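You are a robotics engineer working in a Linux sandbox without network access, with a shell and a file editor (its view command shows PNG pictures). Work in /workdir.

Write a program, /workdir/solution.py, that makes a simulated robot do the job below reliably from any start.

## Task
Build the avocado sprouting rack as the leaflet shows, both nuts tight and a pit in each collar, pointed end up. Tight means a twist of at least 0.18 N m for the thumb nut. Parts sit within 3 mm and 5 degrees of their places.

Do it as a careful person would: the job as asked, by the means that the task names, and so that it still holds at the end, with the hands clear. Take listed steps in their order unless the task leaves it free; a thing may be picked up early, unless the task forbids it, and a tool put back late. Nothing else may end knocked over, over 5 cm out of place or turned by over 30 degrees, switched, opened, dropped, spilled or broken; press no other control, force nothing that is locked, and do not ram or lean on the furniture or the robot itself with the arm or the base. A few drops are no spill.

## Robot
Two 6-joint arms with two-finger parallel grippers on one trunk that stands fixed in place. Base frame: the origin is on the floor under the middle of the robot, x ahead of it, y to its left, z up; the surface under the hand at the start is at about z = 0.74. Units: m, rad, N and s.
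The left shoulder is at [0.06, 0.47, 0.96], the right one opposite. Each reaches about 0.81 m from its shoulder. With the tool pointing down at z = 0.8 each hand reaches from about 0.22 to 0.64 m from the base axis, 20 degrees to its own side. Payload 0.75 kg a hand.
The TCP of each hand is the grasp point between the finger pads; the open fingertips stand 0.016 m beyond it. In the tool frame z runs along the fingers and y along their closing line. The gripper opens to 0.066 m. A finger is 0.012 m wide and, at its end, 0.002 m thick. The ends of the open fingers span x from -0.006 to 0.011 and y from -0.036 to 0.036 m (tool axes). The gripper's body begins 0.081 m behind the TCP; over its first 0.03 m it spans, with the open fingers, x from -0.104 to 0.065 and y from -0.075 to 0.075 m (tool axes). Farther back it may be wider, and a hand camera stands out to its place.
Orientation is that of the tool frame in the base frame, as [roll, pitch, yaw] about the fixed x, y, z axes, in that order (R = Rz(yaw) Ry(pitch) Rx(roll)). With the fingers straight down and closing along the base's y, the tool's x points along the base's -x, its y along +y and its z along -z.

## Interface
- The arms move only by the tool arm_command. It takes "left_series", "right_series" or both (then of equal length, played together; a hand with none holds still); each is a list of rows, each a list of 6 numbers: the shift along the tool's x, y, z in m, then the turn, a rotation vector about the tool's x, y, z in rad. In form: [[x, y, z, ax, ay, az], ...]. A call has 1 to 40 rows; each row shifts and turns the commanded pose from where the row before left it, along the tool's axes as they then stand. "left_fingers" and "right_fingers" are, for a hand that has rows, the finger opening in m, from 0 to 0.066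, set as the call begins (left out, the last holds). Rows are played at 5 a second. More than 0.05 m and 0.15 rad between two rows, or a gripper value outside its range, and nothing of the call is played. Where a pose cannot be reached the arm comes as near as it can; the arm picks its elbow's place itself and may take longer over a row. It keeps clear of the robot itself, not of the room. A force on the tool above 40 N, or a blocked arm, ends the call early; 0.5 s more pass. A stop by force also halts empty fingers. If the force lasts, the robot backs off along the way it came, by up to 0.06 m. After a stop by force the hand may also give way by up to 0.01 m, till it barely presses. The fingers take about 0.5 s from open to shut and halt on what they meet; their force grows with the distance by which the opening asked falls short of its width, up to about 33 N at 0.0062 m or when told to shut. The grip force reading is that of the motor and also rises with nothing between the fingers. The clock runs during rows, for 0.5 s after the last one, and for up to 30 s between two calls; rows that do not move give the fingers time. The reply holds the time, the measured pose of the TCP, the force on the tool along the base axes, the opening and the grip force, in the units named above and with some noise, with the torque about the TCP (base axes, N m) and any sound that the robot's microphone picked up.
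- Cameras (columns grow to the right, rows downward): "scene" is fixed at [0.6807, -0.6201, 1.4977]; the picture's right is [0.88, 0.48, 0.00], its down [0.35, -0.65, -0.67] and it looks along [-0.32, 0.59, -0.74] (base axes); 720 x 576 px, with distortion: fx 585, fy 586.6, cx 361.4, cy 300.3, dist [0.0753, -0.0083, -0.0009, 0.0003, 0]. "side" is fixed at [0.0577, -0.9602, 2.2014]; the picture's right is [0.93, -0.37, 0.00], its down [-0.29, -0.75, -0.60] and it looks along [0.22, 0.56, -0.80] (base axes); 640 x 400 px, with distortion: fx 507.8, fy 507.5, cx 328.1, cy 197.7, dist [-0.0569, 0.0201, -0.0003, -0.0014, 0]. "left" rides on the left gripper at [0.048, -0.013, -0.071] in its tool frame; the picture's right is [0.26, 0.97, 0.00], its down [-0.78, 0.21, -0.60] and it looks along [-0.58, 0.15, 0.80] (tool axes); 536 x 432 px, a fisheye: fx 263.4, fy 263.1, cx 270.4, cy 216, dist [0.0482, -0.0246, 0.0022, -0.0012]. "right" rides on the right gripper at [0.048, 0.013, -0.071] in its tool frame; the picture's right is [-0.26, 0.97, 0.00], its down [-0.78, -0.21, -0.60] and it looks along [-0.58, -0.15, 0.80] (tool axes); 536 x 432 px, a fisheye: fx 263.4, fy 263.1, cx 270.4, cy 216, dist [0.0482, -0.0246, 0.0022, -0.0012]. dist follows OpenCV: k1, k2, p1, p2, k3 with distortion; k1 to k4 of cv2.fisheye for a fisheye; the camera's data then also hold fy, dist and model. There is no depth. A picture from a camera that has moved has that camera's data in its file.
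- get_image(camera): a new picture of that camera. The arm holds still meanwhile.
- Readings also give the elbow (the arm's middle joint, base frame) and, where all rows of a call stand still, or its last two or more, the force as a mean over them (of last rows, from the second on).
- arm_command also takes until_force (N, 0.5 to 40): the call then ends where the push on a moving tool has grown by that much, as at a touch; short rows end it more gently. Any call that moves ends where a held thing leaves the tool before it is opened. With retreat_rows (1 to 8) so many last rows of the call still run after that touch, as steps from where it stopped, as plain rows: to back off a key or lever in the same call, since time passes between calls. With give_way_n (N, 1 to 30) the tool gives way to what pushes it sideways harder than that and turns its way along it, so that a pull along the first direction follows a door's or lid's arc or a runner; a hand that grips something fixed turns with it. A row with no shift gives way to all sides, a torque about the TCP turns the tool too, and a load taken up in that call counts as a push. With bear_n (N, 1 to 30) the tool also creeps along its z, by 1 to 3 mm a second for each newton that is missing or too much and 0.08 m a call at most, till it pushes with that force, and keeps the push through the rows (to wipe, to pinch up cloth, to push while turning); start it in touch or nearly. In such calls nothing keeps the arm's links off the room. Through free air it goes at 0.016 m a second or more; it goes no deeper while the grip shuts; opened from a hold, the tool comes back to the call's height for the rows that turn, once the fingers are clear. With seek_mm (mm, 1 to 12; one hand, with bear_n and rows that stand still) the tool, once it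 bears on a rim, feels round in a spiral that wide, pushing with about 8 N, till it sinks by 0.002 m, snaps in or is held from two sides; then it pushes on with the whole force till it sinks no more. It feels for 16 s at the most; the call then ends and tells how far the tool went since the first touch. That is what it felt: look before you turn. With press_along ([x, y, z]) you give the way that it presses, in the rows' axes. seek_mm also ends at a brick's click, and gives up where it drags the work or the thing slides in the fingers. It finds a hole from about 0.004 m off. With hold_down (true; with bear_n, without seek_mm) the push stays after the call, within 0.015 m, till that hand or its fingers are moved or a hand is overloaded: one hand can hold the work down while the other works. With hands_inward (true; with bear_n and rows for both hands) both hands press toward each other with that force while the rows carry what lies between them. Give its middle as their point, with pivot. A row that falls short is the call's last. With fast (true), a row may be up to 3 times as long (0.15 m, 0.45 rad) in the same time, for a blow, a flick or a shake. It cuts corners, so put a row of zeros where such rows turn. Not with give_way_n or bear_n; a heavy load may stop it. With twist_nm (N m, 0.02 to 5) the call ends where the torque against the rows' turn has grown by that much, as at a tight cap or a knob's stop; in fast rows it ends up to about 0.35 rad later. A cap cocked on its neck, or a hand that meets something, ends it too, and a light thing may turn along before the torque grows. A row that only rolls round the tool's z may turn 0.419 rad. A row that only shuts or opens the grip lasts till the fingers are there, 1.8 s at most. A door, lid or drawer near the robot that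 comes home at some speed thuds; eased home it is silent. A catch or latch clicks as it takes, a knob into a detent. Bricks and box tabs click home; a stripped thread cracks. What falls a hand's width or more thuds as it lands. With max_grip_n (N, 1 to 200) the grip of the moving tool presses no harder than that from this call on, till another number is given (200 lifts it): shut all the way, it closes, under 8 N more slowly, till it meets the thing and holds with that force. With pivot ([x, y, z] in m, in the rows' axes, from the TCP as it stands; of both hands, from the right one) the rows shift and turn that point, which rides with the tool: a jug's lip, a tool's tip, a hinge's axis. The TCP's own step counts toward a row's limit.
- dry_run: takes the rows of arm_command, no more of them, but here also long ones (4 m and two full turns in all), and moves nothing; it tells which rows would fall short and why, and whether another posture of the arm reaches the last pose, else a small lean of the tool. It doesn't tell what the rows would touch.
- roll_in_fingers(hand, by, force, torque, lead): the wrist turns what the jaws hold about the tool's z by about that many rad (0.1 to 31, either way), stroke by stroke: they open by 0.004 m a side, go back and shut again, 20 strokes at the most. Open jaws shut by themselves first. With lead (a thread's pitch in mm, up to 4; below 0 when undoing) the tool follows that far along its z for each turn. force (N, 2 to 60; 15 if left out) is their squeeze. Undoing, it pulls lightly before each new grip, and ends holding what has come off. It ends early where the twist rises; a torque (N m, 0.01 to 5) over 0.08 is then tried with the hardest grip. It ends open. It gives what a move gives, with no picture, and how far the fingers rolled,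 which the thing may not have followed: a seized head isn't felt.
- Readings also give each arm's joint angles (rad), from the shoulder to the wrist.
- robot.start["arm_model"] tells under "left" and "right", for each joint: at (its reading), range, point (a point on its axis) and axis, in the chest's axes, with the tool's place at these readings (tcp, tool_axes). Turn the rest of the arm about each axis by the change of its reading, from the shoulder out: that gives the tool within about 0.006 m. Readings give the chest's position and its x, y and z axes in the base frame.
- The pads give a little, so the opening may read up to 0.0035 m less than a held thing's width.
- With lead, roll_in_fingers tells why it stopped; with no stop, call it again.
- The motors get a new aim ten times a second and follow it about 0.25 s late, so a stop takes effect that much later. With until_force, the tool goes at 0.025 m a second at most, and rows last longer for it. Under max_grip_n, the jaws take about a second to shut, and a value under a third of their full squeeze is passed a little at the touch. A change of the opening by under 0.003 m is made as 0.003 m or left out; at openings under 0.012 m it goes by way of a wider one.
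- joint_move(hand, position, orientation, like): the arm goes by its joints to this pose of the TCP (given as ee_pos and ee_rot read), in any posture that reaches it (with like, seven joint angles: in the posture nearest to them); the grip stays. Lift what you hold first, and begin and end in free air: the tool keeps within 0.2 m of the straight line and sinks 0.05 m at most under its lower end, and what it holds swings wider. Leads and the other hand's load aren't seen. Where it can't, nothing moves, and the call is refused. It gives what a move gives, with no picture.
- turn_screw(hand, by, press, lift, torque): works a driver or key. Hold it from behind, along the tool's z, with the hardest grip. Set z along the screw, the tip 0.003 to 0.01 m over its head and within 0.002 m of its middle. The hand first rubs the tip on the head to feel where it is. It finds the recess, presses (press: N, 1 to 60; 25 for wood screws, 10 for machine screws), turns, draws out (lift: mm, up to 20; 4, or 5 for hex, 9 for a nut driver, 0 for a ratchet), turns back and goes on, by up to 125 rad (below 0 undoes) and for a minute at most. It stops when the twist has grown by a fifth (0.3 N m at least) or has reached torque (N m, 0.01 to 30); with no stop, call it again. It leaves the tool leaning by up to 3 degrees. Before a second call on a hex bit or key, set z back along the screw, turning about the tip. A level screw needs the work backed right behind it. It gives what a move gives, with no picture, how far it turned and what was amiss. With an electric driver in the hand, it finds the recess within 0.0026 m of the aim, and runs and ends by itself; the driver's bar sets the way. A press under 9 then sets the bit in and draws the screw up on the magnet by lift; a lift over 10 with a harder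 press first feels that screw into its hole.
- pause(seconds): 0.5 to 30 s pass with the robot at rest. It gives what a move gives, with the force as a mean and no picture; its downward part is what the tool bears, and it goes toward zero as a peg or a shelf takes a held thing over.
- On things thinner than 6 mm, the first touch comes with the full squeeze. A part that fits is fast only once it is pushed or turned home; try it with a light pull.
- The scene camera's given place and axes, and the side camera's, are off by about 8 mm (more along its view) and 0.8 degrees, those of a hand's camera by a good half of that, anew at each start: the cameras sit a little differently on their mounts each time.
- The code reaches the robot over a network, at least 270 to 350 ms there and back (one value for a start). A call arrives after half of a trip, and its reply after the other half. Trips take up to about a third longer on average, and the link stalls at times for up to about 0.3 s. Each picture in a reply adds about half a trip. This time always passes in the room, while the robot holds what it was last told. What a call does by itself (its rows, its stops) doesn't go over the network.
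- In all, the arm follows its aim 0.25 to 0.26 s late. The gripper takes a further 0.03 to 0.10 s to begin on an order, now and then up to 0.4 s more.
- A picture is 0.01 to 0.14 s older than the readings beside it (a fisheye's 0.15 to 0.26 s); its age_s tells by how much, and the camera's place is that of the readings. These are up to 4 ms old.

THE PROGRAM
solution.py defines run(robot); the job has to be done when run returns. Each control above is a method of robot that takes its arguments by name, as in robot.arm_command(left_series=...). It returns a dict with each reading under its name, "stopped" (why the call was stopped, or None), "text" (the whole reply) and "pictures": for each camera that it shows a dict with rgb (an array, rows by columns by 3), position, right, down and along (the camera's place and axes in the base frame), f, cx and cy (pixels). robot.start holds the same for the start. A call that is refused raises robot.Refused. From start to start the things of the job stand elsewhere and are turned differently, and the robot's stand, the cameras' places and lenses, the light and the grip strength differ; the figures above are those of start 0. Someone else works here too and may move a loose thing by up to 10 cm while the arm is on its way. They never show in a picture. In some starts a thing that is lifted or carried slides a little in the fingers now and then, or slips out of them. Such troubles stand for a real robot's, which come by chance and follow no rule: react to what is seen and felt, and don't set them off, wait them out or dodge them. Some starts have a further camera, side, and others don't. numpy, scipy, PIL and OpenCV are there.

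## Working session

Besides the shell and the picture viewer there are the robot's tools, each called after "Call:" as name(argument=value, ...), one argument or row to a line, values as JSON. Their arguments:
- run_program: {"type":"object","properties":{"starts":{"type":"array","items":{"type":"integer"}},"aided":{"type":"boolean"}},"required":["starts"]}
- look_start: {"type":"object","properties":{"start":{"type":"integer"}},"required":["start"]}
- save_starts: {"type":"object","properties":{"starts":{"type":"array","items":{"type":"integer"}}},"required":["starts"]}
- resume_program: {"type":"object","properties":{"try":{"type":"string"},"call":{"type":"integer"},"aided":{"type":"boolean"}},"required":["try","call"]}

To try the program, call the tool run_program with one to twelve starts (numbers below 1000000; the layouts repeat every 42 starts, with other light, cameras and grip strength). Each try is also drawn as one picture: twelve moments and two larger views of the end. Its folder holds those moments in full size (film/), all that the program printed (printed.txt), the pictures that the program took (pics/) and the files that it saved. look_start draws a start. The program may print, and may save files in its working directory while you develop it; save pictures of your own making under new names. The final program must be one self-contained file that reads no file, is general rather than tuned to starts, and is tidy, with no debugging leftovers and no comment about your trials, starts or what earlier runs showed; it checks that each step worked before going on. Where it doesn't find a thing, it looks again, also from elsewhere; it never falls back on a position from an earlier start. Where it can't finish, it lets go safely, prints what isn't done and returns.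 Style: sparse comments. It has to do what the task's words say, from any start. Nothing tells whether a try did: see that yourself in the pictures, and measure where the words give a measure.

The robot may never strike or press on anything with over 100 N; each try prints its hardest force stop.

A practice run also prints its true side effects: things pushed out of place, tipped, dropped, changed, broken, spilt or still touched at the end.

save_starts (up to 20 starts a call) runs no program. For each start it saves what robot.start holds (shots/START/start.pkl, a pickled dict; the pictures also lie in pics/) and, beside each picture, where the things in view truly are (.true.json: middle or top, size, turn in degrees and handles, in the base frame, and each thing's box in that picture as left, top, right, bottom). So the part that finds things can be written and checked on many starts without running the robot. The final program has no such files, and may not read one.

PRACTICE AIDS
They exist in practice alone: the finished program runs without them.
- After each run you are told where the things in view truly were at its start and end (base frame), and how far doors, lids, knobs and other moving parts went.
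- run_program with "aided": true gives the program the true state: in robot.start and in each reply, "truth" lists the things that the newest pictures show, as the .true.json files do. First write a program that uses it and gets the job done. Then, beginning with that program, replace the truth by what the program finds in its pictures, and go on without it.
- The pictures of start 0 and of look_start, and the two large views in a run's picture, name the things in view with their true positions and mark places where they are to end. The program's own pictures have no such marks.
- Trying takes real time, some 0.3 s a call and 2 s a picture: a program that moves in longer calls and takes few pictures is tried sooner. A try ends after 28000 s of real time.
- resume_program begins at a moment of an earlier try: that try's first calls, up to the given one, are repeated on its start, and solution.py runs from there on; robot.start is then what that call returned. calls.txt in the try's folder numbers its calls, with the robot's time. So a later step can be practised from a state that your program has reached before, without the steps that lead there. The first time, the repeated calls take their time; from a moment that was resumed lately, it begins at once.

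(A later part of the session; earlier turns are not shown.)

```bash
cd /workdir; cat src/f_shapes.py src/f_shapez.py src/g_fit.py
```

```text
# ---------------------------------------------------------------- shapes

class Sweep:
    """A solid or a hole whose section, round, square or a board's, grows by a margin that changes with height."""

    def __init__(self, section, profile, x=0.0, hole=False):
        self.section, self.x, self.hole = section, x * MM, hole
        self.margin, self.z = np.array(profile, float).T * MM
        self.board = None if isinstance(section, str) else np.array(section, float) * MM

    def ring(self):
        if self.board is not None:
            half = np.vstack([self.board[::-1], self.board * [-1, 1]])
            points = np.vstack([half, -half])
            a = unit(np.roll(points, -1, 0) - points)[:, ::-1] * [1, -1]
            b = np.roll(a, 1, 0)
            return points, (a + b) / (1 + (a * b).sum(1))[:, None]
        if self.section == "square":
            return np.zeros((4, 2)), np.array([[1.0, 1], [-1, 1], [-1, -1], [1, -1]])
        a = np.linspace(0, 2 * np.pi, 48, endpoint=False)
        return np.zeros((48, 2)), np.c_[np.cos(a), np.sin(a)] * 1.001

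    def edges(self):
        """Both ends of each edge and the normals of the faces that meet in it."""
        points, outward = self.ring()
        flat = points + outward * self.margin[:, None, None] + [self.x, 0]
        corners = np.dstack([flat, np.broadcast_to(self.z[:, None], flat.shape[:2])])
        onward = np.roll(corners, -1, 1)
        faces = unit(np.cross(onward[:-1] - corners[1:], onward[1:] - corners[:-1])) * (-1 if self.hole else 1)
        cap = np.broadcast_to(UP, faces[:1].shape)
        capped = np.concatenate([-cap, faces, cap])
        rings = np.stack([corners, onward, capped[:-1], capped[1:]], 2)
        seams = np.stack([corners[:-1], corners[1:], faces, np.roll(faces, 1, 1)], 2)
        return np.concatenate([rings, seams]).reshape(-1, 4, 3)

    def distance(self, points):
        x, y, z = abs(points[..., 0] - self.x), abs(points[..., 1]), points[..., 2]
        if self.board is not None:
            side = np.maximum(y - np.interp(x, *self.board.T), x - self.board[-1, 0])
        else:
            side = np.maximum(x, y) if self.section == "square" else np.hypot(x, y)
        side = side - np.interp(z, self.z, self.margin)
        ends = np.maximum(self.z[0] - z, z - self.z[-1])
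        if self.hole:
            return np.maximum(side, ends - MM)
        return np.hypot(np.maximum(side, 0), np.maximum(ends, 0)) + np.minimum(np.maximum(side, ends), 0)


class Shape:
    """A part, standing on z = 0, with points along all its edges."""

    def __init__(self, *sweeps, spacing=2 * MM):
        self.sweeps = sweeps
        edges = np.concatenate([s.edges() for s in sweeps])
        length = norm(edges[:, 1] - edges[:, 0])
        count = np.ceil(length / spacing).astype(int)
        a, b, *normals = np.repeat(edges, count, 0).transpose(1, 0, 2)
        share = np.concatenate([(np.arange(n) + 0.5) / n for n in count])
        self.points, self.tangents, self.normals = a + share[:, None] * (b - a), unit(b - a), np.array(normals)
        self.lengths = np.repeat(length / count, count)
        self.sharp = (self.normals[0] * self.normals[1]).sum(1) < np.cos(35 * DEG)
        self.box = np.array([self.points.min(0), self.points.max(0)])
        self.height = self.box[1, 2]
        self.hull = self.points[np.unique(self.points // (6 * MM), axis=0, return_index=True)[1]]
        inside = np.random.default_rng(0).uniform(*self.box, (3000, 3))
        self.inside = inside[self.distance(inside) < -MM][:100]

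    def distance(self, points, holes=True):
        d = np.min([s.distance(points) for s in self.sweeps if not s.hole], 0)
        return np.max([d] + [-s.distance(points) for s in self.sweeps if s.hole and holes], 0)

    def outline(self, eye):
        """Indices of the points on creases that face the eye and on the silhouette."""
        front = np.einsum("kni,ni->kn", self.normals, eye - self.points) > 0
        return np.flatnonzero((front[0] != front[1]) | (self.sharp & front[0]))

    def hides(self, points, eye):
        rays, enter, leave = crossing(self.box, points, eye)
        hidden = enter < leave
        steps = enter[hidden, None] + (leave - enter)[hidden, None] * np.linspace(0, 1, 20) ** 1.5
        hidden[hidden] = (self.distance(points[hidden, None] + steps[..., None] * rays[hidden, None]) < -0.25 * MM).any(1)
        return hidden


def crossing(box, points, eye):
    """The rays from points to the eye, and where they enter and leave a box."""
    rays = unit(eye - points)
    bounds = (box[:, None] - points) / (rays + 1e-12)
    return rays, np.maximum(bounds.min(0).max(1), 1.2 * MM), np.minimum(bounds.max(0).min(1), norm(eye - points))


class Gripper:
    """A gripper's bulk at an opening in mm: boxes, and points on them with the room that each needs."""

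    BODY = np.array([[[-22, -77, -97], [30, 77, -73]], [[30, -32, -100], [66, 32, -69]], [[-104, -28, -138], [-60, 28, -94]],
                     [[-60, -25, -133], [20, 25, -97]], [[-45, -45, -245], [45, 45, -132]]]) * MM

    def __init__(self, opening):
        corners = finger_corners(opening * MM)
        rings = np.linspace(corners[:, :-1], corners[:, 1:], 4, axis=2)
        slices = np.concatenate([rings[:, :, :-1], rings[:, :, 1:]], 3).reshape(-1, 8, 3)
        self.boxes = np.concatenate([self.BODY, np.stack([slices.min(1), slices.max(1)], 1)])
        self.box = np.array([self.boxes.min((0, 1)), self.boxes.max((0, 1))])
        points = [np.linspace(rings, np.roll(rings, 1, 3), 3, endpoint=False).reshape(-1, 3)]
        for low, high in self.BODY:
            inside = np.stack(np.meshgrid(*(np.linspace(a, b, 2 + int((b - a) / 0.016)) for a, b in zip(low, high))), -1)
            points.append(inside[((inside == low) | (inside == high)).any(-1)])
        self.points = np.concatenate(points)
        self.room = np.interp(self.points[:, 2], [-0.07, -0.02, 0.01], [7 * MM, 1.5 * MM, 0])

    def distance(self, points):
        beyond = np.maximum(self.boxes[:, 0] - points[:, None], points[:, None] - self.boxes[:, 1])
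        return norm(np.maximum(beyond, 0)).min(1)

    def hides(self, points, eye):
        return np.any([np.less(*crossing(box + [[-1.5 * MM], [1.5 * MM]], points, eye)[1:]) for box in self.boxes], 0)


gripper = functools.cache(Gripper)


SLOTS = np.array([-99, -33, 33, 99])
SOCKETS = np.array([-152, 152])

# In mm, as the cameras see them: chamfers are left out.
BASE = Shape(Sweep([(164, 39), (168.2, 37.9), (171.3, 34.8), (172.4, 30.6)], [(0, 0), (0, 20.7)]),
             *(Sweep("round", [(23.5, 16), (23.5, 20.7)], x, hole=True) for x in SLOTS),
             *(Sweep("square", [(7.5, 5.5), (7.5, 20.7)], x, hole=True) for x in SOCKETS))
RAIL = Shape(Sweep([(118, 29.9), (140, 14.9), (166, 14.9), (170, 10.8)], [(0, 0.5), (0, 10.6)]),
             *(Sweep("round", [(23, 0.5), (23, 10.6)], x, hole=True) for x in SLOTS),
             *(Sweep("round", [(3.3, 0.5), (3.3, 10.6)], x, hole=True) for x in SOCKETS))
POST = Shape(Sweep("square", [(6.8, 0.3), (6.8, 15), (9.8, 15), (9.8, 74.3)]), Sweep("round", [(2.5, 74.3), (2.5, 96)]))
LIMB = Shape(Sweep("round", [(40, 0), (40, 320)]), spacing=40 * MM)
HOLDER = Shape(Sweep([(60, 20), (60.1, 19.9)], [(0, -4), (0, 15)]))
NUT = Shape(Sweep("round", [(8.3, 0), (8.3, 7.2), (12.2, 7.2), (12.2, 19.7)]), Sweep("round", [(3.1, 0), (3.1, 19.7)], hole=True))
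VASE = Shape(Sweep("round", [(21.9, 0), (21.9, 109.7)]), Sweep("round", [(19.8, 5), (19.8, 109.7)], hole=True))
COLLAR = Shape(Sweep("round", [(17.4, 0), (17.4, 8.2), (27.5, 8.2), (27.5, 19.6)]),
               Sweep("round", [(12.7, 0), (12.7, 10), (21.2, 19.6)], hole=True))
PIT = Shape(Sweep("round", [(7, 0), (12.4, 2.5), (15.5, 7), (17.1, 12), (17.5, 18), (16.6, 25), (13.6, 32), (9.2, 38.5),
                            (4.8, 42.5), (1, 44.5)]))
BALL = UP * 17.5 * MM  # the middle of a pit's round end


# ---------------------------------------------------------------- fitting shapes to pictures

DICE = np.random.default_rng(0).normal(size=(1500, 6)) * np.linspace(0, 1.3, 1500)[:, None]


def spread(shift, angle, frame=np.eye(3), lever=np.zeros(3)):
    """Square root of a pose's covariance, from spreads in mm and degrees along a frame's axes and about a pivot."""
    root = np.kron(np.eye(2), frame) * np.r_[np.ones(3) * shift * MM, np.ones(3) * angle * DEG]
    root[:3] += np.cross(root[3:], lever, axis=0)
    return root


class Thing:
    """A shape at a pose, with the number of edge points that its last fit saw, the share it met, and its colour's."""

    DETAIL = 130

    def __init__(self, kind, shape, pose):
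        self.kind, self.shape, self.pose = kind, shape, pose
        self.support = self.seen = self.tint = 0.0
        self.seat = None

    @property
    def middle(self):
        return self.pose @ self.shape.box.mean(0)

    @property
    def hull(self):
        return self.pose @ self.shape.hull

    @property
    def merit(self):
        return self.support + 0.3 * min(self.tint, 0.6)

    @property
    def present(self):
        return self.seen >= 25 and self.support > 0.35 and self.merit > 0.5

    @property
    def gone(self):
        return self.seen >= 80 and self.merit < 0.42

    def distance(self, points):
        return self.shape.distance(self.pose.inv @ points)

    def hides(self, points, eye):
        return self.shape.hides(self.pose.inv @ points, self.pose.inv @ eye)

    def outline(self, view, others=(), most=260):
        """Points and tangents, in its own frame, of the edges that a view should show."""
        shape, eye = self.shape, self.pose.inv @ view.pose.p
        at = shape.outline(eye)
        at = at[view.shows(view.project(self.pose @ shape.points[at]))]
        rays = eye - shape.points[at]
        pixels = view.focal[0] * shape.lengths[at] * norm(np.cross(shape.tangents[at], rays)) / norm(rays) ** 2
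        at = at[np.diff(np.cumsum(pixels) // max(2.5, pixels.sum() / most), prepend=0) > 0]
        for thing in [self, view.blocked] + [t for t in others if t is not self]:
            at = at[~thing.hides(self.pose @ shape.points[at], view.pose.p)]
        return shape.points[at], shape.tangents[at]

    def edges(self, view, outline, reach):
        return Edges(view, self.pose @ outline[0], outline[1] @ self.pose.R.T, reach)

    def outlines(self, views, others):
        found = [(view, self.outline(view, others)) for view in views]
        return [(view, outline) for view, outline in found if len(outline[0]) >= 6]


class Sketch(Thing):
    """The edges that one view should show of several things, to be fitted as a whole about a pivot."""

    DETAIL = 300

    def __init__(self, things, pivot, view, others):
        super().__init__("sketch", None, Pose(pivot))
        lines = [(thing.pose, *thing.outline(view, others)) for thing in things]
        self.points = np.vstack([pose @ points - pivot for pose, points, _ in lines])
        self.tangents = np.vstack([tangents @ pose.R.T for pose, _, tangents in lines])

    def outline(self, view, others=()):
        return self.points, self.tangents


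def search(thing, views, root, others=()):
    """Moves a thing to where its edges best meet those in the pictures, trying poses all over the given spread."""
    start = thing.pose
    for scale in (1, 0.5, 0.22, 0.1):
        trials = scale * DICE @ root.T
        score = -0.5 * (np.linalg.solve(root, (trials + thing.pose.minus(start)).T) ** 2).sum(0)
        for view, outline in thing.outlines(views, others):
            outline = [o[::1 + len(o) // thing.DETAIL] for o in outline]
            shifts = thing.edges(view, outline, 1).by_pose(thing.pose.p) @ trials.T
            size = np.percentile(abs(shifts[:, -100:]), 70)
            reach = int(min(3 * size + 3, 60))
            contrast = thing.edges(view, outline, reach).contrast
            merit = cv2.GaussianBlur(contrast ** 2 / (contrast ** 2 + 0.12 ** 2), (0, 1), max(0.6, size / 7))
            merit = np.pad(merit - merit.mean(1, keepdims=True), ((0, 0), (1, 1)))
            at = np.clip(shifts + reach + 2.5, 0, 2 * reach + 4).astype(int)
            score += 0.7 * np.take_along_axis(merit, at, 1).sum(0)
        thing.pose = thing.pose.plus(trials[score.argmax()])


def refine(roots, views, others=()):
    """Fits things, each within its spread, to the edges; all views but the first may give way a little."""
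    bodies = list(roots) + list(views)
    before = [b.pose for b in bodies]
    loose = [*roots.values(), spread(0.01, 0.01), *[spread(1.5, 0.25)] * (len(views) - 1)]
    prior = block_diag(*[np.linalg.inv(root @ root.T) for root in loose])
    for reach in (6, 4, 3, 3, 3):
        if reach != 4:
            outlines = {thing: thing.outlines(views, others) for thing in roots}
        normal, gradient = prior.copy(), prior @ np.concatenate([b.pose.minus(p) for b, p in zip(bodies, before)])
        for i, thing in enumerate(roots):
            thing.support = thing.seen = 0
            for view, outline in outlines[thing]:
                edges = thing.edges(view, outline, reach)
                offset, strength = edges.nearest()
                J = np.hstack([edges.by_pose(thing.pose.p), -edges.by_pose(view.pose.p)])
                weight = 0.3 * strength / (0.4 ** 2 + (1.5 * offset / reach) ** 2) / (1 + (offset / reach) ** 2 * 4)
                at = np.r_[6 * i + np.arange(6), 6 * bodies.index(view) + np.arange(6)]
                normal[np.ix_(at, at)] += J.T * weight @ J
                gradient[at] -= J.T @ (weight * offset)
                thing.support += (strength * np.exp(-offset ** 2)).sum()
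                thing.seen += len(offset)
            thing.support /= max(thing.seen, 1)
        for body, step in zip(bodies, np.linalg.solve(normal, -gradient).reshape(-1, 6)):
            body.pose = body.pose.plus(step)
```

```bash
cd /workdir; cat dev/hooks.py; cat dev/t_job.py; cat dev/t_pit.py; cat dev/build.py; cat dev/ed.py; cat dev/brief.sh
```

```text
import pickle,os,time,sys,traceback
np.set_printoptions(precision=4,suppress=True,linewidth=200)
class DEV: out=None;robot=None;n=0;t0=time.time();last=None;truths=[]
def say(*a):
    if DEV.out: print(*a,file=DEV.out,flush=True)
class Recorder:
    def __init__(s,robot,n=0):
        s._r=robot; s.start=robot.start; s.Refused=robot.Refused; s.n=n; s.f=open('calls.log','w')
    def __getattr__(s,n):
        def f(**k):
            r=getattr(s._r,n)(**k); s.n+=1
            if n=='get_image' and r.get('truth'): DEV.truths=(DEV.truths+[r['truth']])[-4:]
            if n!='get_image': print(s.n,n,{a:(len(b) if 'series' in a else b) for a,b in k.items()},'|',' '.join(l for l in r['text'].split('\n') if not l.startswith(('chest','left_elbow','right_elbow')) and 'allow a turn' not in l),file=s.f,flush=True)
            extra=[l for l in r['text'].split('\n') if n!='get_image' and not l.startswith(('chest','left_','right_','t:','stops so far')) and 'allow a turn' not in l]
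            if r.get('stopped') or extra: say(f'   [#{s.n} {n}]',r.get('stopped'),extra)
            return r
        return f
def _names(): return {k:v for k,v in globals().items() if isinstance(v,Shape) or (isinstance(v,type) and v.__module__==Pose.__module__)}
class _P(pickle.Pickler):
    def persistent_id(s,o):
        if isinstance(o,Recorder): return 'robot'
        if isinstance(o,Gripper): return 'gripper'
        if isinstance(o,(Shape,type)):
            for k,v in _names().items():
                if v is o: return k
class _U(pickle.Unpickler):
    def persistent_load(s,k): return DEV.robot if k=='robot' else gripper(66) if k=='gripper' else globals().get(k,Job)
def dump(o,path):
    with open(path,'wb') as f:_P(f).dump(o)
def undump(path): return _U(open(path,'rb')).load()
def checkpoint(job):
    if not DEV.robot: return
    os.makedirs('ck',exist_ok=True);dump(job,f'ck/{DEV.robot.n}.pkl');say(f'--- checkpoint {DEV.robot.n} t={job.rig.last["t"]} real={time.time()-DEV.t0:.0f}')
def overlay(v,things,others,size=400,gamma=.7,centre=None,radius=None):
    t=things[-1];c=t.middle if centre is None else centre;r=radius or norm(t.shape.box[1]-t.shape.box[0])/2+.008
    uv=v.project(c+r*np.r_[np.eye(3),-np.eye(3)])
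    lo=np.maximum(uv.min(0),0);hi=np.minimum(uv.max(0),[536,432]);c=(lo+hi)/2;s=size/max((hi-lo).max(),20)
    A=np.float32([[s,0,size/2-s*c[0]],[0,s,size/2-s*c[1]]])
    im=cv2.warpAffine((255*(v.rgb/255)**gamma).astype(np.uint8),A,(size,size),flags=cv2.INTER_CUBIC)
    for t in things:
        o=t.outline(v,others)
        if len(o[0])==0: continue
        e=t.edges(v,o,3);off,st=e.nearest()
        for p,g in zip((e.at-c)*s+size/2,st*np.exp(-off**2)): cv2.circle(im,(int(round(p[0])),int(round(p[1]))),1,(0,255,0) if g>.4 else (255,0,60),-1)
    return im
def show(roots,before,views,things):
    if not DEV.robot: return
    n=DEV.robot.n;os.makedirs('ov',exist_ok=True)
    r=lambda v:' '.join(f'{x:.1f}' for x in v)
    say(f'      fit#{n}',' | '.join(f'{t.kind} {t.support:.2f}/{t.seen}/{t.tint:.2f} [{r((t.middle-before[t]@t.shape.box.mean(0))/MM)}] [{r(t.pose.minus(before[t])[3:]/DEG)}]' for t in roots))
    cv2.imwrite(f'ov/{n}.jpg',np.hstack([overlay(v,list(roots),things) for v in views[:4]])[...,::-1])
    W=[copy.copy(v) for v in views]
    for v in W: v.rgb=v.rgb.astype(np.uint8)
    dump((roots,before,W,things),f'ov/{n}.pkl')
_send=Arm.send
def _logged(s,orders,*a,**k):
    q0,o0=s.q,s.order;r=_send(s,orders,*a,**k)
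    if DEV.robot:
        with open('servo.log','a') as f: print(DEV.robot.n,int(s.hand=='left'),len(orders),int(s.held is not None),sys._getframe(1).f_code.co_name,*(f'{x:.5f}' for x in np.r_[q0,o0,orders[max(len(orders)-4,0)],s.order,s.q]),file=f)
    return r
Arm.send=_logged
WORD={'base':'base','rail':'rail','post':'post','nut':'nut','vase':'vase','pit':'avocado','red':'red','blue':'blue','white':'white','yellow':'yellow'}
def true_of(thing):
    for T in DEV.truths[::-1]:
        T=T['things'] if isinstance(T,dict) else T
        c=[t for t in T if WORD[thing.kind] in t['name'] and norm(np.array(t['centre'])-thing.middle)<.03]
        if c: return min(c,key=lambda t:norm(np.array(t['centre'])-thing.middle))
def report(label,thing,stop):
    rel=stop.pose.inv@thing.pose;off=(stop.pose.inv@thing.middle-thing.shape.box.mean(0))/MM;t=true_of(thing);more=''
    if t:
        more=f"true tilt {t['tilt']} z {t['centre'][2]}"
        for s in stop.supports:
            u=true_of(s)
            if u and s.shape in (VASE,COLLAR): more+=f" off {np.round(1e3*(np.array(t['centre'])-u['centre'])[:2])} its tilt {u['tilt']}"
    say(label,thing.kind,'off',off.round(1),f'lean {rel.lean/DEG:.1f}',(rel.R[:2,2]/DEG).round(1),'holds' if not stop.supports or stop.holds(thing) else 'ASKEW',more)
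def verdict(job):
    T={}
    for c in ('left','right','scene'):
        r=job.rig.call('get_image',camera=c).get('truth') or []
        for t in (r['things'] if isinstance(r,dict) else r): T[t['name'],tuple(np.round(t['centre'],2))]=t
    T=list(T.values());B=[t for t in T if 'base' in t['name']];R=[t for t in T if 'rail' in t['name']]
    if not B: return
    b=upright(B[0]['centre'],B[0]['yaw']*DEG);rows=[]
    for t in sorted(T,key=lambda t:(t['name'].split()[-1],-t['centre'][1])):
        p=(b.inv@np.array(t['centre']))/MM;x=min([*SLOTS,*SOCKETS,0],key=lambda x:abs(x-p[0]))
        rows.append(f"{t['name'].split()[-1][:3]}{x}:{p[0]-x:.0f},{p[1]:.0f},z{t['centre'][2]*1e3:.0f},t{t['tilt']}")
    say('VERDICT',' '.join(rows))
def begin(robot):
    DEV.out=open('out.txt','w');DEV.t0=time.time()
    if robot.start['t']>0:
        tr,n=open('/workdir/dev/resume.txt').read().split();DEV.robot=Recorder(robot,int(n));job=undump(f'/workdir/runs/{tr}/ck/{n}.pkl');job.rig.last={**job.rig.last,**robot.start};job.troubles=0
    else: DEV.robot=Recorder(robot);job=Job(DEV.robot)
    return job
def run(robot):
    job=begin(robot)
    try: job.build()
    except Exception: say(traceback.format_exc());print(traceback.format_exc()[-100:])
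    try: job.wind_up();verdict(job)
    except Exception: say(traceback.format_exc());print(traceback.format_exc()[-100:])
    say('END',job.rig.last['t'],round(time.time()-DEV.t0),round(time.process_time()))
class Lab(Job):
    rng=np.random.default_rng(sum(map(ord,os.getcwd())));F=(0,15,0,1);drop=0
    def fetch(s,seat):
        if seat.kind=='pit':
            c=s.rng.choice;Lab.F=(c([0,1]),c([15,200]),c([0,1]),c([.07,.14]));GRIPS[PIT]=Grip(22.,int(Lab.F[1]),24);say('FACTORS',*Lab.F)
        Job.fetch(s,seat)
    def bed(s,arm,seat,goal,watcher):
        foot=np.zeros((1,3));thing=arm.held;report('  hover',thing,seat)
        s.align(arm,seat,goal,7*MM,watcher,foot);report('  near',thing,seat)
        if Lab.drop:
            Lab.drop=0;say('DROP');arm.settle(goal(6*MM).shifted(rot_z(s.rng.uniform(0,7))[:,0]*s.rng.uniform(3.5,6)*MM),MM,arm.hold.inv@foot);return
        arm.settle(goal(3*MM),seat.fit.aim*MM,arm.hold.inv@foot);b=goal(0)
        tell=lambda w:say('    '+w,((arm.pose@PAD-b@PAD)/MM).round(1),(arm.pose.minus(b)[3:]/DEG).round(1),arm.reading('contact_force'),arm.width)
        arm.move(b,.003,free=False);tell('down')
        for i,force in enumerate((3,4,6,8)):
            if (arm.held.pose.p-seat.pose.p)[2]>.9*MM or Lab.F[0] and not i:
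                arm.press(force,Lab.F[3]*np.sin(np.r_[0,0,np.linspace(0,4*np.pi,21),0]));tell('pressed')
                if Lab.F[2] and (arm.held.pose.p-seat.pose.p)[2]<.9*MM: arm.relax();tell('eased')
        tell('relaxed')
        s.look(watcher or arm);report('  before',thing,seat)
    def leave(s,arm,thing):
        if thing.shape is PIT: say('    opened',((arm.pose@PAD-thing.pose@arm.hold@PAD)/MM).round(1),arm.reading('contact_force'))
        Job.leave(s,arm,thing)
def run(robot):
    DEV.out=open('out.txt','w');DEV.t0=time.time();DEV.robot=Recorder(robot);job=Lab(DEV.robot)
    try:
        job.build();verdict(job)
        if not job.first_open():
            say('EXTRA');job.troubles=TROUBLES-10
            for i,seat in enumerate([job.seats[-4+k] for k in Lab.rng.permutation(4)]*3):
                if job.rig.last['t']>3300 or job.first_open(): break
                seat.clear();seat.tries=0;Lab.drop=i%2==0
                try: job.fetch(seat)
                except Failed as f: say('TROUBLE',f);job.recover(f)
                job.build()
    except Exception: say(traceback.format_exc());print(traceback.format_exc()[-100:])
    try: job.wind_up();verdict(job)
    except Exception: say(traceback.format_exc());print(traceback.format_exc()[-100:])
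    say('END',job.rig.last['t'],round(time.time()-DEV.t0),round(time.process_time()))
"""build.py [devfile]: src/*.py + dev/hooks.py + tail -> solution.py; `build.py final` strips the dev lines"""
import glob,sys
s=''.join(open(f).read() for f in sorted(glob.glob('/workdir/src/*.py'))).rstrip()+'\n'
hooks=open('/workdir/dev/hooks.py').read()
open('/workdir/dev/sol.py','w').write(s+'\n\n'+hooks)
if sys.argv[1:]==['final']: s=''.join(l for l in s.splitlines(True) if not l.rstrip().endswith('# dev'))
else: s+='\n\n'+hooks+''.join('\n\n'+open(f).read() for f in (sys.argv[1:] or ['/workdir/dev/t_job.py']))
open('/workdir/solution.py','w').write(s)
def sub(p,old,new,n=1):
    s=open(p).read();assert s.count(old)>=1,(p,old);assert n!=1 or s.count(old)==1,(p,old,s.count(old));open(p,'w').write(s.replace(old,new))
def between(p,a,b,new):
    s=open(p).read();i=s.index(a);j=s.index(b,i) if b else len(s);open(p,'w').write(s[:i]+new+s[j:])
#!/bin/bash
# brief.sh run [from] [to]
awk -v a=${2:-0} -v b=${3:-99999} '/--- checkpoint/{on=($3>=a && $3<b)} on' /workdir/runs/$1*/out.txt | grep -v "settled\|route\|align\|^  File\|^    [~^]\|shut" | cut -c1-${W:-190}
```

```bash
cd /workdir; grep -h -i "reach\|approached" runs/03[0-2]_start*/calls.log | cut -c1-420 | sed 's/^[0-9 .]*//' | head -40; grep -c -i "approached" runs/03[0-2]_start*/calls.log
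```

```text
arm_command {'right_series': 17, 'right_fingers': 0.066} | t: 2119.3 left_ee_pos: [0.4815, -0.0618, 0.9386] left_ee_rot: [3.079, 0.695, 2.175] left_contact_force: [3.0, 0.9, -2.4] left_torque: [-0.23, 0.0, -0.13] left_grip_width: 0.0346 left_grip_force: 13.7 left_joint angles: [0.908, 0.78, 0.0, 0.925, -0.037, 0.744, -0.017] right_ee_pos: [0.4143, -0.117, 0.956] right_ee_rot: [3.138, -0.005, -1.028] right_contact
arm_command {'right_series': 22, 'right_fingers': 0.066} | t: 2127.2 left_ee_pos: [0.4716, -0.0696, 0.9405] left_ee_rot: [3.082, 0.697, 2.159] left_contact_force: [1.2, -1.3, -0.8] left_torque: [0.04, 0.01, 0.0] left_grip_width: 0.0346 left_grip_force: 14.3 left_joint angles: [0.927, 0.777, 0.0, 0.923, -0.035, 0.744, -0.019] right_ee_pos: [0.3943, -0.077, 0.944] right_ee_rot: [-3.056, 0.586, -2.162] right_contact
arm_command {'right_series': 24, 'right_fingers': 0.066} | t: 2135.9 left_ee_pos: [0.4714, -0.07, 0.9429] left_ee_rot: [3.082, 0.702, 2.159] left_contact_force: [1.3, -2.1, -0.3] left_torque: [0.01, 0.0, -0.03] left_grip_width: 0.0346 left_grip_force: 13.1 left_joint angles: [0.927, 0.773, 0.0, 0.923, -0.033, 0.744, -0.017] right_ee_pos: [0.3281, -0.0514, 0.9533] right_ee_rot: [-3.075, 0.4, -2.906] right_contact_
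arm_command {'right_series': 36, 'right_fingers': 0.066} | t: 2400.8 left_ee_pos: [0.359, 0.0157, 0.9412] left_ee_rot: [3.121, 0.335, 1.932] left_contact_force: [4.4, 6.8, -0.4] left_torque: [-0.57, 0.16, -0.26] left_grip_width: 0.0298 left_grip_force: 12.9 left_joint angles: [0.967, 0.466, 0.0, 1.346, 0.07, 1.002, -0.267] right_ee_pos: [0.3229, -0.075, 0.9342] right_ee_rot: [-3.035, 0.403, 3.033] right_contact_
arm_command {'right_series': 26, 'right_fingers': 0.066} | t: 2409.2 left_ee_pos: [0.3429, 0.0045, 0.9435] left_ee_rot: [3.129, 0.342, 1.906] left_contact_force: [0.9, -0.7, -1.4] left_torque: [0.03, -0.03, -0.05] left_grip_width: 0.0299 left_grip_force: 12.6 left_joint angles: [1.0, 0.463, 0.0, 1.344, 0.079, 1.0, -0.267] right_ee_pos: [0.3249, -0.0991, 0.9493] right_ee_rot: [3.104, 0.077, 2.056] right_contact_f
arm_command {'right_series': 7, 'right_fingers': 0.066} | t: 2457.4 left_ee_pos: [0.344, 0.003, 0.9955] left_ee_rot: [3.128, 0.358, 1.913] left_contact_force: [0.2, -2.0, -0.6] left_torque: [-0.02, -0.03, 0.02] left_grip_width: 0.0299 left_grip_force: 13.2 left_joint angles: [1.0, 0.428, 0.0, 1.23, 0.072, 1.133, -0.246] right_ee_pos: [0.3381, -0.087, 0.9472] right_ee_rot: [-3.129, 0.089, 2.39] right_contact_forc
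arm_command {'right_series': 30, 'right_fingers': 0.066} | t: 2536.0 left_ee_pos: [0.3461, -0.0001, 1.0986] left_ee_rot: [3.128, 0.389, 1.932] left_contact_force: [-1.8, 2.8, -2.1] left_torque: [0.0, 0.01, -0.02] left_grip_width: 0.0299 left_grip_force: 13.2 left_joint angles: [1.0, 0.461, 0.0, 0.838, 0.065, 1.461, -0.201] right_ee_pos: [0.3378, -0.0358, 0.9528] right_ee_rot: [-3.096, 0.428, 3.011] right_contact
arm_command {'left_series': 25} | t: 2787.2 left_ee_pos: [0.1839, 0.2505, 1.35] left_ee_rot: [3.138, 0.452, 1.995] left_contact_force: [0.6, -2.4, 4.2] left_torque: [0.04, 0.0, -0.03] left_grip_width: 0.0298 left_grip_force: 13.0 left_joint angles: [1.012, -0.115, 0.0, 0.602, 0.07, 2.204, -0.082] left hand out of reach, approached as far as the arm can: row 4 (row 4: joint 5 at its end (1 is at the shoulder); sh
arm_command {'left_series': 10} | t: 2788.7 left_ee_pos: [0.1775, 0.2607, 1.3476] left_ee_rot: [-3.138, 0.443, 1.998] left_contact_force: [0.3, -1.0, 3.9] left_torque: [0.04, 0.03, 0.04] left_grip_width: 0.0298 left_grip_force: 13.3 left_joint angles: [1.011, -0.166, 0.0, 0.672, 0.073, 2.196, -0.079] left hand out of reach, approached as far as the arm can: row 3 (row 3: joint 5 at its end (1 is at the shoulder)
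arm_command {'left_series': 21} | t: 2829.9 left_ee_pos: [0.1712, 0.2713, 1.3483] left_ee_rot: [-3.141, 0.441, 2.0] left_contact_force: [0.3, -0.9, 3.6] left_torque: [-0.01, 0.01, 0.01] left_grip_width: 0.0298 left_grip_force: 13.0 left_joint angles: [1.012, -0.201, 0.0, 0.702, 0.068, 2.201, -0.079] left hand out of reach, approached as far as the arm can: row 4 (row 4: joint 5 at its end (1 is at the shoulder);
arm_command {'left_series': 7} | t: 2831.2 left_ee_pos: [0.1684, 0.2761, 1.3475] left_ee_rot: [3.14, 0.44, 1.998] left_contact_force: [0.4, -1.6, 3.4] left_torque: [0.01, 0.0, 0.06] left_grip_width: 0.0298 left_grip_force: 13.5 left_joint angles: [1.011, -0.222, 0.0, 0.728, 0.068, 2.199, -0.08] left hand out of reach, approached as far as the arm can: row 2 (row 2: joint 5 at its end (1 is at the shoulder); shor
arm_command {'left_series': 17} | t: 2873.4 left_ee_pos: [0.1573, 0.2939, 1.3531] left_ee_rot: [3.135, 0.468, 1.997] left_contact_force: [0.4, -1.4, 2.2] left_torque: [-0.05, -0.03, -0.01] left_grip_width: 0.0298 left_grip_force: 13.1 left_joint angles: [1.018, -0.279, 0.0, 0.756, 0.061, 2.201, -0.079] left hand out of reach, approached as far as the arm can: row 4 (row 4: joint 5 at its end (1 is at the shoulde
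arm_command {'left_series': 5} | t: 2874.5 left_ee_pos: [0.1546, 0.2973, 1.3542] left_ee_rot: [3.133, 0.476, 1.997] left_contact_force: [0.6, -1.4, 2.9] left_torque: [0.01, 0.02, 0.06] left_grip_width: 0.0298 left_grip_force: 13.2 left_joint angles: [1.021, -0.295, 0.0, 0.766, 0.059, 2.197, -0.077] left hand out of reach, approached as far as the arm can: row 1 (row 1: joint 5 at its end (1 is at the shoulder); 
arm_command {'left_series': 22} | t: 2916.9 left_ee_pos: [0.1451, 0.3137, 1.3582] left_ee_rot: [3.126, 0.504, 1.986] left_contact_force: [-0.7, -0.6, 3.5] left_torque: [0.0, 0.0, 0.08] left_grip_width: 0.0298 left_grip_force: 12.6 left_joint angles: [1.014, -0.351, 0.0, 0.796, 0.065, 2.196, -0.087] left hand out of reach, approached as far as the arm can: row 3 (row 3: joint 5 at its end (1 is at the shoulder); 
arm_command {'left_series': 4} | t: 2918.0 left_ee_pos: [0.1449, 0.314, 1.3578] left_ee_rot: [3.126, 0.501, 1.986] left_contact_force: [-0.4, -0.7, 1.2] left_torque: [-0.01, -0.01, 0.05] left_grip_width: 0.0298 left_grip_force: 12.8 left_joint angles: [1.014, -0.351, 0.0, 0.796, 0.065, 2.197, -0.087] left hand out of reach, approached as far as the arm can: row 1 (row 1: joint 5 at its end (1 is at the shoulder)
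arm_command {'left_series': 18} | t: 2959.9 left_ee_pos: [0.1372, 0.3262, 1.3618] left_ee_rot: [3.119, 0.529, 1.986] left_contact_force: [-0.7, -1.8, 2.9] left_torque: [0.05, -0.02, 0.07] left_grip_width: 0.0298 left_grip_force: 13.0 left_joint angles: [1.026, -0.391, 0.0, 0.806, 0.051, 2.197, -0.082] left hand out of reach, approached as far as the arm can: row 2 (row 2: joint 5 at its end (1 is at the shoulder
arm_command {'left_series': 4} | t: 2961.0 left_ee_pos: [0.1372, 0.3261, 1.3617] left_ee_rot: [3.117, 0.529, 1.986] left_contact_force: [0.5, -0.8, 1.3] left_torque: [0.02, 0.0, -0.02] left_grip_width: 0.0298 left_grip_force: 12.8 left_joint angles: [1.03, -0.389, 0.0, 0.806, 0.049, 2.197, -0.082] left hand out of reach, approached as far as the arm can: row 1 (row 1: joint 5 at its end (1 is at the shoulder); s
arm_command {'left_series': 14} | t: 3002.1 left_ee_pos: [0.1326, 0.3322, 1.3637] left_ee_rot: [3.116, 0.541, 1.976] left_contact_force: [-0.6, -0.6, 2.8] left_torque: [0.0, 0.01, 0.07] left_grip_width: 0.0298 left_grip_force: 12.5 left_joint angles: [1.033, -0.408, 0.0, 0.812, 0.052, 2.199, -0.084] left hand out of reach, approached as far as the arm can: row 2 (row 2: joint 5 at its end (1 is at the shoulder);
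arm_command {'left_series': 4} | t: 3003.3 left_ee_pos: [0.1319, 0.333, 1.3636] left_ee_rot: [3.114, 0.539, 1.974] left_contact_force: [-1.0, -1.2, 2.2] left_torque: [0.07, 0.05, 0.04] left_grip_width: 0.0298 left_grip_force: 12.7 left_joint angles: [1.03, -0.41, 0.0, 0.813, 0.052, 2.201, -0.087] left hand out of reach, approached as far as the arm can: row 1 (row 1: joint 5 at its end (1 is at the shoulder); sh
arm_command {'left_series': 12} | t: 3048.9 left_ee_pos: [0.1302, 0.3373, 1.3638] left_ee_rot: [3.114, 0.546, 1.976] left_contact_force: [0.6, 0.2, -0.4] left_torque: [-0.01, -0.01, 0.03] left_grip_width: 0.0298 left_grip_force: 12.9 left_joint angles: [1.03, -0.426, 0.0, 0.822, 0.052, 2.199, -0.087] left hand out of reach, approached as far as the arm can: row 2 (row 2: joint 5 at its end (1 is at the shoulder)
arm_command {'left_series': 4} | t: 3049.9 left_ee_pos: [0.129, 0.3379, 1.3643] left_ee_rot: [3.112, 0.551, 1.969] left_contact_force: [-1.5, -0.6, 0.4] left_torque: [0.06, 0.01, 0.07] left_grip_width: 0.0298 left_grip_force: 13.3 left_joint angles: [1.028, -0.429, 0.0, 0.822, 0.056, 2.197, -0.091] left hand out of reach, approached as far as the arm can: row 1 (row 1: joint 5 at its end (1 is at the shoulder); 
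arm_command {'left_series': 11} | t: 3092.0 left_ee_pos: [0.1272, 0.3421, 1.3661] left_ee_rot: [3.107, 0.56, 1.971] left_contact_force: [-0.9, -0.1, 0.1] left_torque: [0.02, 0.01, -0.01] left_grip_width: 0.0298 left_grip_force: 12.7 left_joint angles: [1.035, -0.438, 0.0, 0.822, 0.045, 2.199, -0.089] left hand out of reach, approached as far as the arm can: row 2 (row 2: joint 5 at its end (1 is at the shoulder)
arm_command {'left_series': 4} | t: 3093.0 left_ee_pos: [0.1264, 0.3423, 1.367] left_ee_rot: [3.105, 0.566, 1.966] left_contact_force: [0.0, -0.5, -3.1] left_torque: [-0.02, -0.01, 0.03] left_grip_width: 0.0298 left_grip_force: 13.0 left_joint angles: [1.038, -0.44, 0.0, 0.817, 0.045, 2.199, -0.091] left hand out of reach, approached as far as the arm can: row 1 (row 1: joint 5 at its end (1 is at the shoulder);
arm_command {'left_series': 9} | t: 3134.4 left_ee_pos: [0.1241, 0.3465, 1.3702] left_ee_rot: [3.096, 0.583, 1.958] left_contact_force: [1.1, 0.1, 0.5] left_torque: [0.01, 0.04, -0.03] left_grip_width: 0.0298 left_grip_force: 12.8 left_joint angles: [1.049, -0.45, 0.0, 0.81, 0.037, 2.199, -0.093] left hand out of reach, approached as far as the arm can: row 2 (row 2: joint 5 at its end (1 is at the shoulder); sh
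arm_command {'left_series': 5} | t: 3135.5 left_ee_pos: [0.1236, 0.3466, 1.37] left_ee_rot: [3.093, 0.579, 1.953] left_contact_force: [0.7, -0.1, -3.4] left_torque: [-0.04, -0.04, -0.03] left_grip_width: 0.0298 left_grip_force: 12.8 left_joint angles: [1.072, -0.449, 0.0, 0.81, 0.019, 2.201, -0.087] left hand out of reach, approached as far as the arm can: row 1 (row 1: joint 5 at its end (1 is at the shoulder);
arm_command {'left_series': 8} | t: 3177.5 left_ee_pos: [0.1215, 0.3509, 1.3723] left_ee_rot: [3.086, 0.597, 1.949] left_contact_force: [0.7, -0.2, -1.2] left_torque: [0.04, 0.0, -0.05] left_grip_width: 0.0298 left_grip_force: 12.8 left_joint angles: [1.105, -0.463, 0.0, 0.81, -0.009, 2.196, -0.079] left hand out of reach, approached as far as the arm can: row 2 (row 2: joint 5 at its end (1 is at the shoulder);
arm_command {'left_series': 4} | t: 3178.6 left_ee_pos: [0.1208, 0.3511, 1.3722] left_ee_rot: [3.089, 0.595, 1.951] left_contact_force: [-0.2, 0.7, -3.2] left_torque: [-0.02, -0.07, -0.03] left_grip_width: 0.0298 left_grip_force: 12.9 left_joint angles: [1.1, -0.463, 0.0, 0.808, -0.002, 2.199, -0.077] left hand out of reach, approached as far as the arm can: row 1 (row 1: joint 5 at its end (1 is at the shoulder
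arm_command {'left_series': 7} | t: 3218.6 left_ee_pos: [0.1193, 0.3529, 1.374] left_ee_rot: [3.094, 0.607, 1.953] left_contact_force: [-0.6, -0.6, -0.9] left_torque: [-0.05, -0.03, 0.04] left_grip_width: 0.0298 left_grip_force: 13.4 left_joint angles: [1.087, -0.466, 0.0, 0.801, 0.012, 2.197, -0.077] left hand out of reach, approached as far as the arm can: row 1 (row 1: joint 5 at its end (1 is at the shoulder
arm_command {'left_series': 4} | t: 3219.6 left_ee_pos: [0.1185, 0.3555, 1.3753] left_ee_rot: [3.087, 0.614, 1.949] left_contact_force: [0.1, 0.1, 1.5] left_torque: [0.03, 0.04, -0.04] left_grip_width: 0.0298 left_grip_force: 13.2 left_joint angles: [1.105, -0.471, 0.0, 0.799, -0.005, 2.197, -0.075] left hand out of reach, approached as far as the arm can: row 1 (row 1: joint 5 at its end (1 is at the shoulder);
arm_command {'left_series': 7} | t: 3259.5 left_ee_pos: [0.1172, 0.357, 1.3772] left_ee_rot: [3.087, 0.625, 1.946] left_contact_force: [0.1, 0.9, -1.1] left_torque: [0.04, 0.01, -0.04] left_grip_width: 0.0298 left_grip_force: 12.7 left_joint angles: [1.063, -0.475, 0.0, 0.792, 0.03, 2.197, -0.091] left hand out of reach, approached as far as the arm can: row 2 (row 2: joint 5 at its end (1 is at the shoulder); s
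arm_command {'left_series': 4} | t: 3260.9 left_ee_pos: [0.1169, 0.3582, 1.3799] left_ee_rot: [3.088, 0.635, 1.949] left_contact_force: [-0.7, -0.4, -3.6] left_torque: [-0.04, 0.0, 0.01] left_grip_width: 0.0298 left_grip_force: 13.3 left_joint angles: [1.077, -0.471, 0.0, 0.777, 0.019, 2.201, -0.082] left hand out of reach, approached as far as the arm can: row 1 (row 1: joint 5 at its end (1 is at the shoulder)
arm_command {'right_series': 3, 'right_fingers': 0.066} | t: 3027.2 left_ee_pos: [0.4867, 0.0116, 0.9425] left_ee_rot: [-3.134, 0.356, 2.643] left_contact_force: [2.4, -1.7, -0.1] left_torque: [0.02, 0.01, 0.0] left_grip_width: 0.0374 left_grip_force: 15.5 left_joint angles: [0.859, 0.822, 0.0, 0.721, -0.122, 1.265, 0.374] right_ee_pos: [0.4442, -0.037, 0.9575] right_ee_rot: [3.087, 0.627, -2.316] right_contact_
arm_command {'right_series': 31, 'right_fingers': 0.066} | t: 3042.4 left_ee_pos: [0.4805, 0.0056, 0.9452] left_ee_rot: [-3.133, 0.361, 2.628] left_contact_force: [1.8, -2.6, -0.1] left_torque: [0.03, 0.0, 0.06] left_grip_width: 0.0374 left_grip_force: 15.4 left_joint angles: [0.873, 0.817, 0.0, 0.719, -0.122, 1.265, 0.374] right_ee_pos: [0.3462, -0.0245, 0.9515] right_ee_rot: [3.105, 0.304, -2.977] right_contac
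arm_command {'right_series': 18} | t: 4455.8 left_ee_pos: [0.2999, 0.3719, 1.0188] left_ee_rot: [-3.094, -0.009, -3.14] left_contact_force: [0.4, 0.3, -0.2] left_torque: [0.0, 0.02, -0.02] left_grip_width: 0.0661 left_grip_force: 0.1 left_joint angles: [0.353, -0.325, 0.0, 2.046, 0.047, 1.412, 0.347] right_ee_pos: [0.6064, -0.5759, 0.8784] right_ee_rot: [2.852, -0.462, 0.1] right_contact_force: [0.4, 0.6, -2.1] 
arm_command {'right_series': 4, 'right_fingers': 0.066} | t: 1692.7 left_ee_pos: [0.4262, -0.0524, 0.9322] left_ee_rot: [3.077, 0.347, 2.124] left_contact_force: [5.5, 2.5, -1.7] left_torque: [-0.03, 0.55, -0.12] left_grip_width: 0.0554 left_grip_force: 12.2 left_joint angles: [0.976, 0.888, 0.0, 0.628, -0.052, 1.278, -0.026] right_ee_pos: [0.2982, -0.0891, 0.9416] right_ee_rot: [-3.101, -0.026, 2.774] right_cont
arm_command {'right_series': 22, 'right_fingers': 0.066} | t: 3413.7 left_ee_pos: [0.4071, 0.0687, 0.9825] left_ee_rot: [3.079, 0.011, 2.909] left_contact_force: [1.7, 4.5, -0.1] left_torque: [-0.32, 0.15, -0.09] left_grip_width: 0.0375 left_grip_force: 13.1 left_joint angles: [0.878, 0.695, 0.0, 0.777, -0.056, 1.7, 0.639] right_ee_pos: [0.4356, -0.0204, 0.9448] right_ee_rot: [-3.124, 0.576, -2.557] right_contac
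arm_command {'right_series': 27, 'right_fingers': 0.066} | t: 3750.8 left_ee_pos: [0.2929, 0.3909, 1.0173] left_ee_rot: [3.087, -0.023, -3.121] left_contact_force: [0.3, -1.0, -0.4] left_torque: [0.01, 0.0, 0.04] left_grip_width: 0.0659 left_grip_force: 0.1 left_joint angles: [0.361, -0.333, 0.0, 2.059, -0.042, 1.457, 0.387] right_ee_pos: [0.28, -0.0433, 0.8293] right_ee_rot: [3.122, -0.696, 0.45] right_contact_
arm_command {'right_series': 5, 'right_fingers': 0.05} | t: 3753.0 left_ee_pos: [0.2929, 0.3909, 1.0173] left_ee_rot: [3.087, -0.023, -3.121] left_contact_force: [0.3, 0.8, -0.2] left_torque: [-0.01, 0.03, -0.02] left_grip_width: 0.0659 left_grip_force: 0.0 left_joint angles: [0.361, -0.333, 0.0, 2.059, -0.042, 1.457, 0.387] right_ee_pos: [0.2798, -0.0439, 0.8283] right_ee_rot: [3.12, -0.695, 0.452] right_contac
arm_command {'right_series': 2} | t: 3754.1 left_ee_pos: [0.2929, 0.3909, 1.0173] left_ee_rot: [3.087, -0.023, -3.121] left_contact_force: [0.0, 0.2, 0.6] left_torque: [0.03, 0.01, -0.02] left_grip_width: 0.0659 left_grip_force: 0.1 left_joint angles: [0.361, -0.333, 0.0, 2.059, -0.042, 1.457, 0.387] right_ee_pos: [0.2798, -0.044, 0.8281] right_ee_rot: [3.12, -0.693, 0.452] right_contact_force: [-0.2, -0.7, 1.4]
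arm_command {'right_series': 2} | t: 3755.2 left_ee_pos: [0.2929, 0.3909, 1.0173] left_ee_rot: [3.087, -0.023, -3.121] left_contact_force: [0.3, -0.9, 0.3] left_torque: [0.04, 0.02, -0.05] left_grip_width: 0.0659 left_grip_force: 0.0 left_joint angles: [0.361, -0.333, 0.0, 2.059, -0.042, 1.457, 0.387] right_ee_pos: [0.2797, -0.0441, 0.8279] right_ee_rot: [3.12, -0.693, 0.452] right_contact_force: [1.0, -0.5, 0.8
runs/030_start0/calls.log:0
runs/030_start1/calls.log:0
runs/030_start10/calls.log:0
runs/030_start12/calls.log:0
runs/030_start15/calls.log:0
runs/030_start17/calls.log:31
runs/030_start19/calls.log:0
runs/030_start2/calls.log:0
runs/030_start4/calls.log:2
runs/030_start6/calls.log:0
runs/030_start8/calls.log:0
runs/030_start9/calls.log:0
runs/031_start0/calls.log:0
runs/031_start1/calls.log:0
runs/031_start11/calls.log:0
runs/031_start12/calls.log:0
runs/031_start15/calls.log:0
runs/031_start17/calls.log:0
runs/031_start19/calls.log:0
runs/031_start2/calls.log:0
runs/031_start3/calls.log:0
runs/031_start4/calls.log:0
runs/031_start7/calls.log:0
runs/031_start8/calls.log:0
runs/032_start10/calls.log:0
runs/032_start12/calls.log:0
runs/032_start13/calls.log:0
runs/032_start14/calls.log:1
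runs/032_start16/calls.log:0
runs/032_start18/calls.log:38
runs/032_start2/calls.log:0
runs/032_start4/calls.log:0
runs/032_start5/calls.log:0
runs/032_start6/calls.log:11
runs/032_start8/calls.log:0
runs/032_start9/calls.log:0
```

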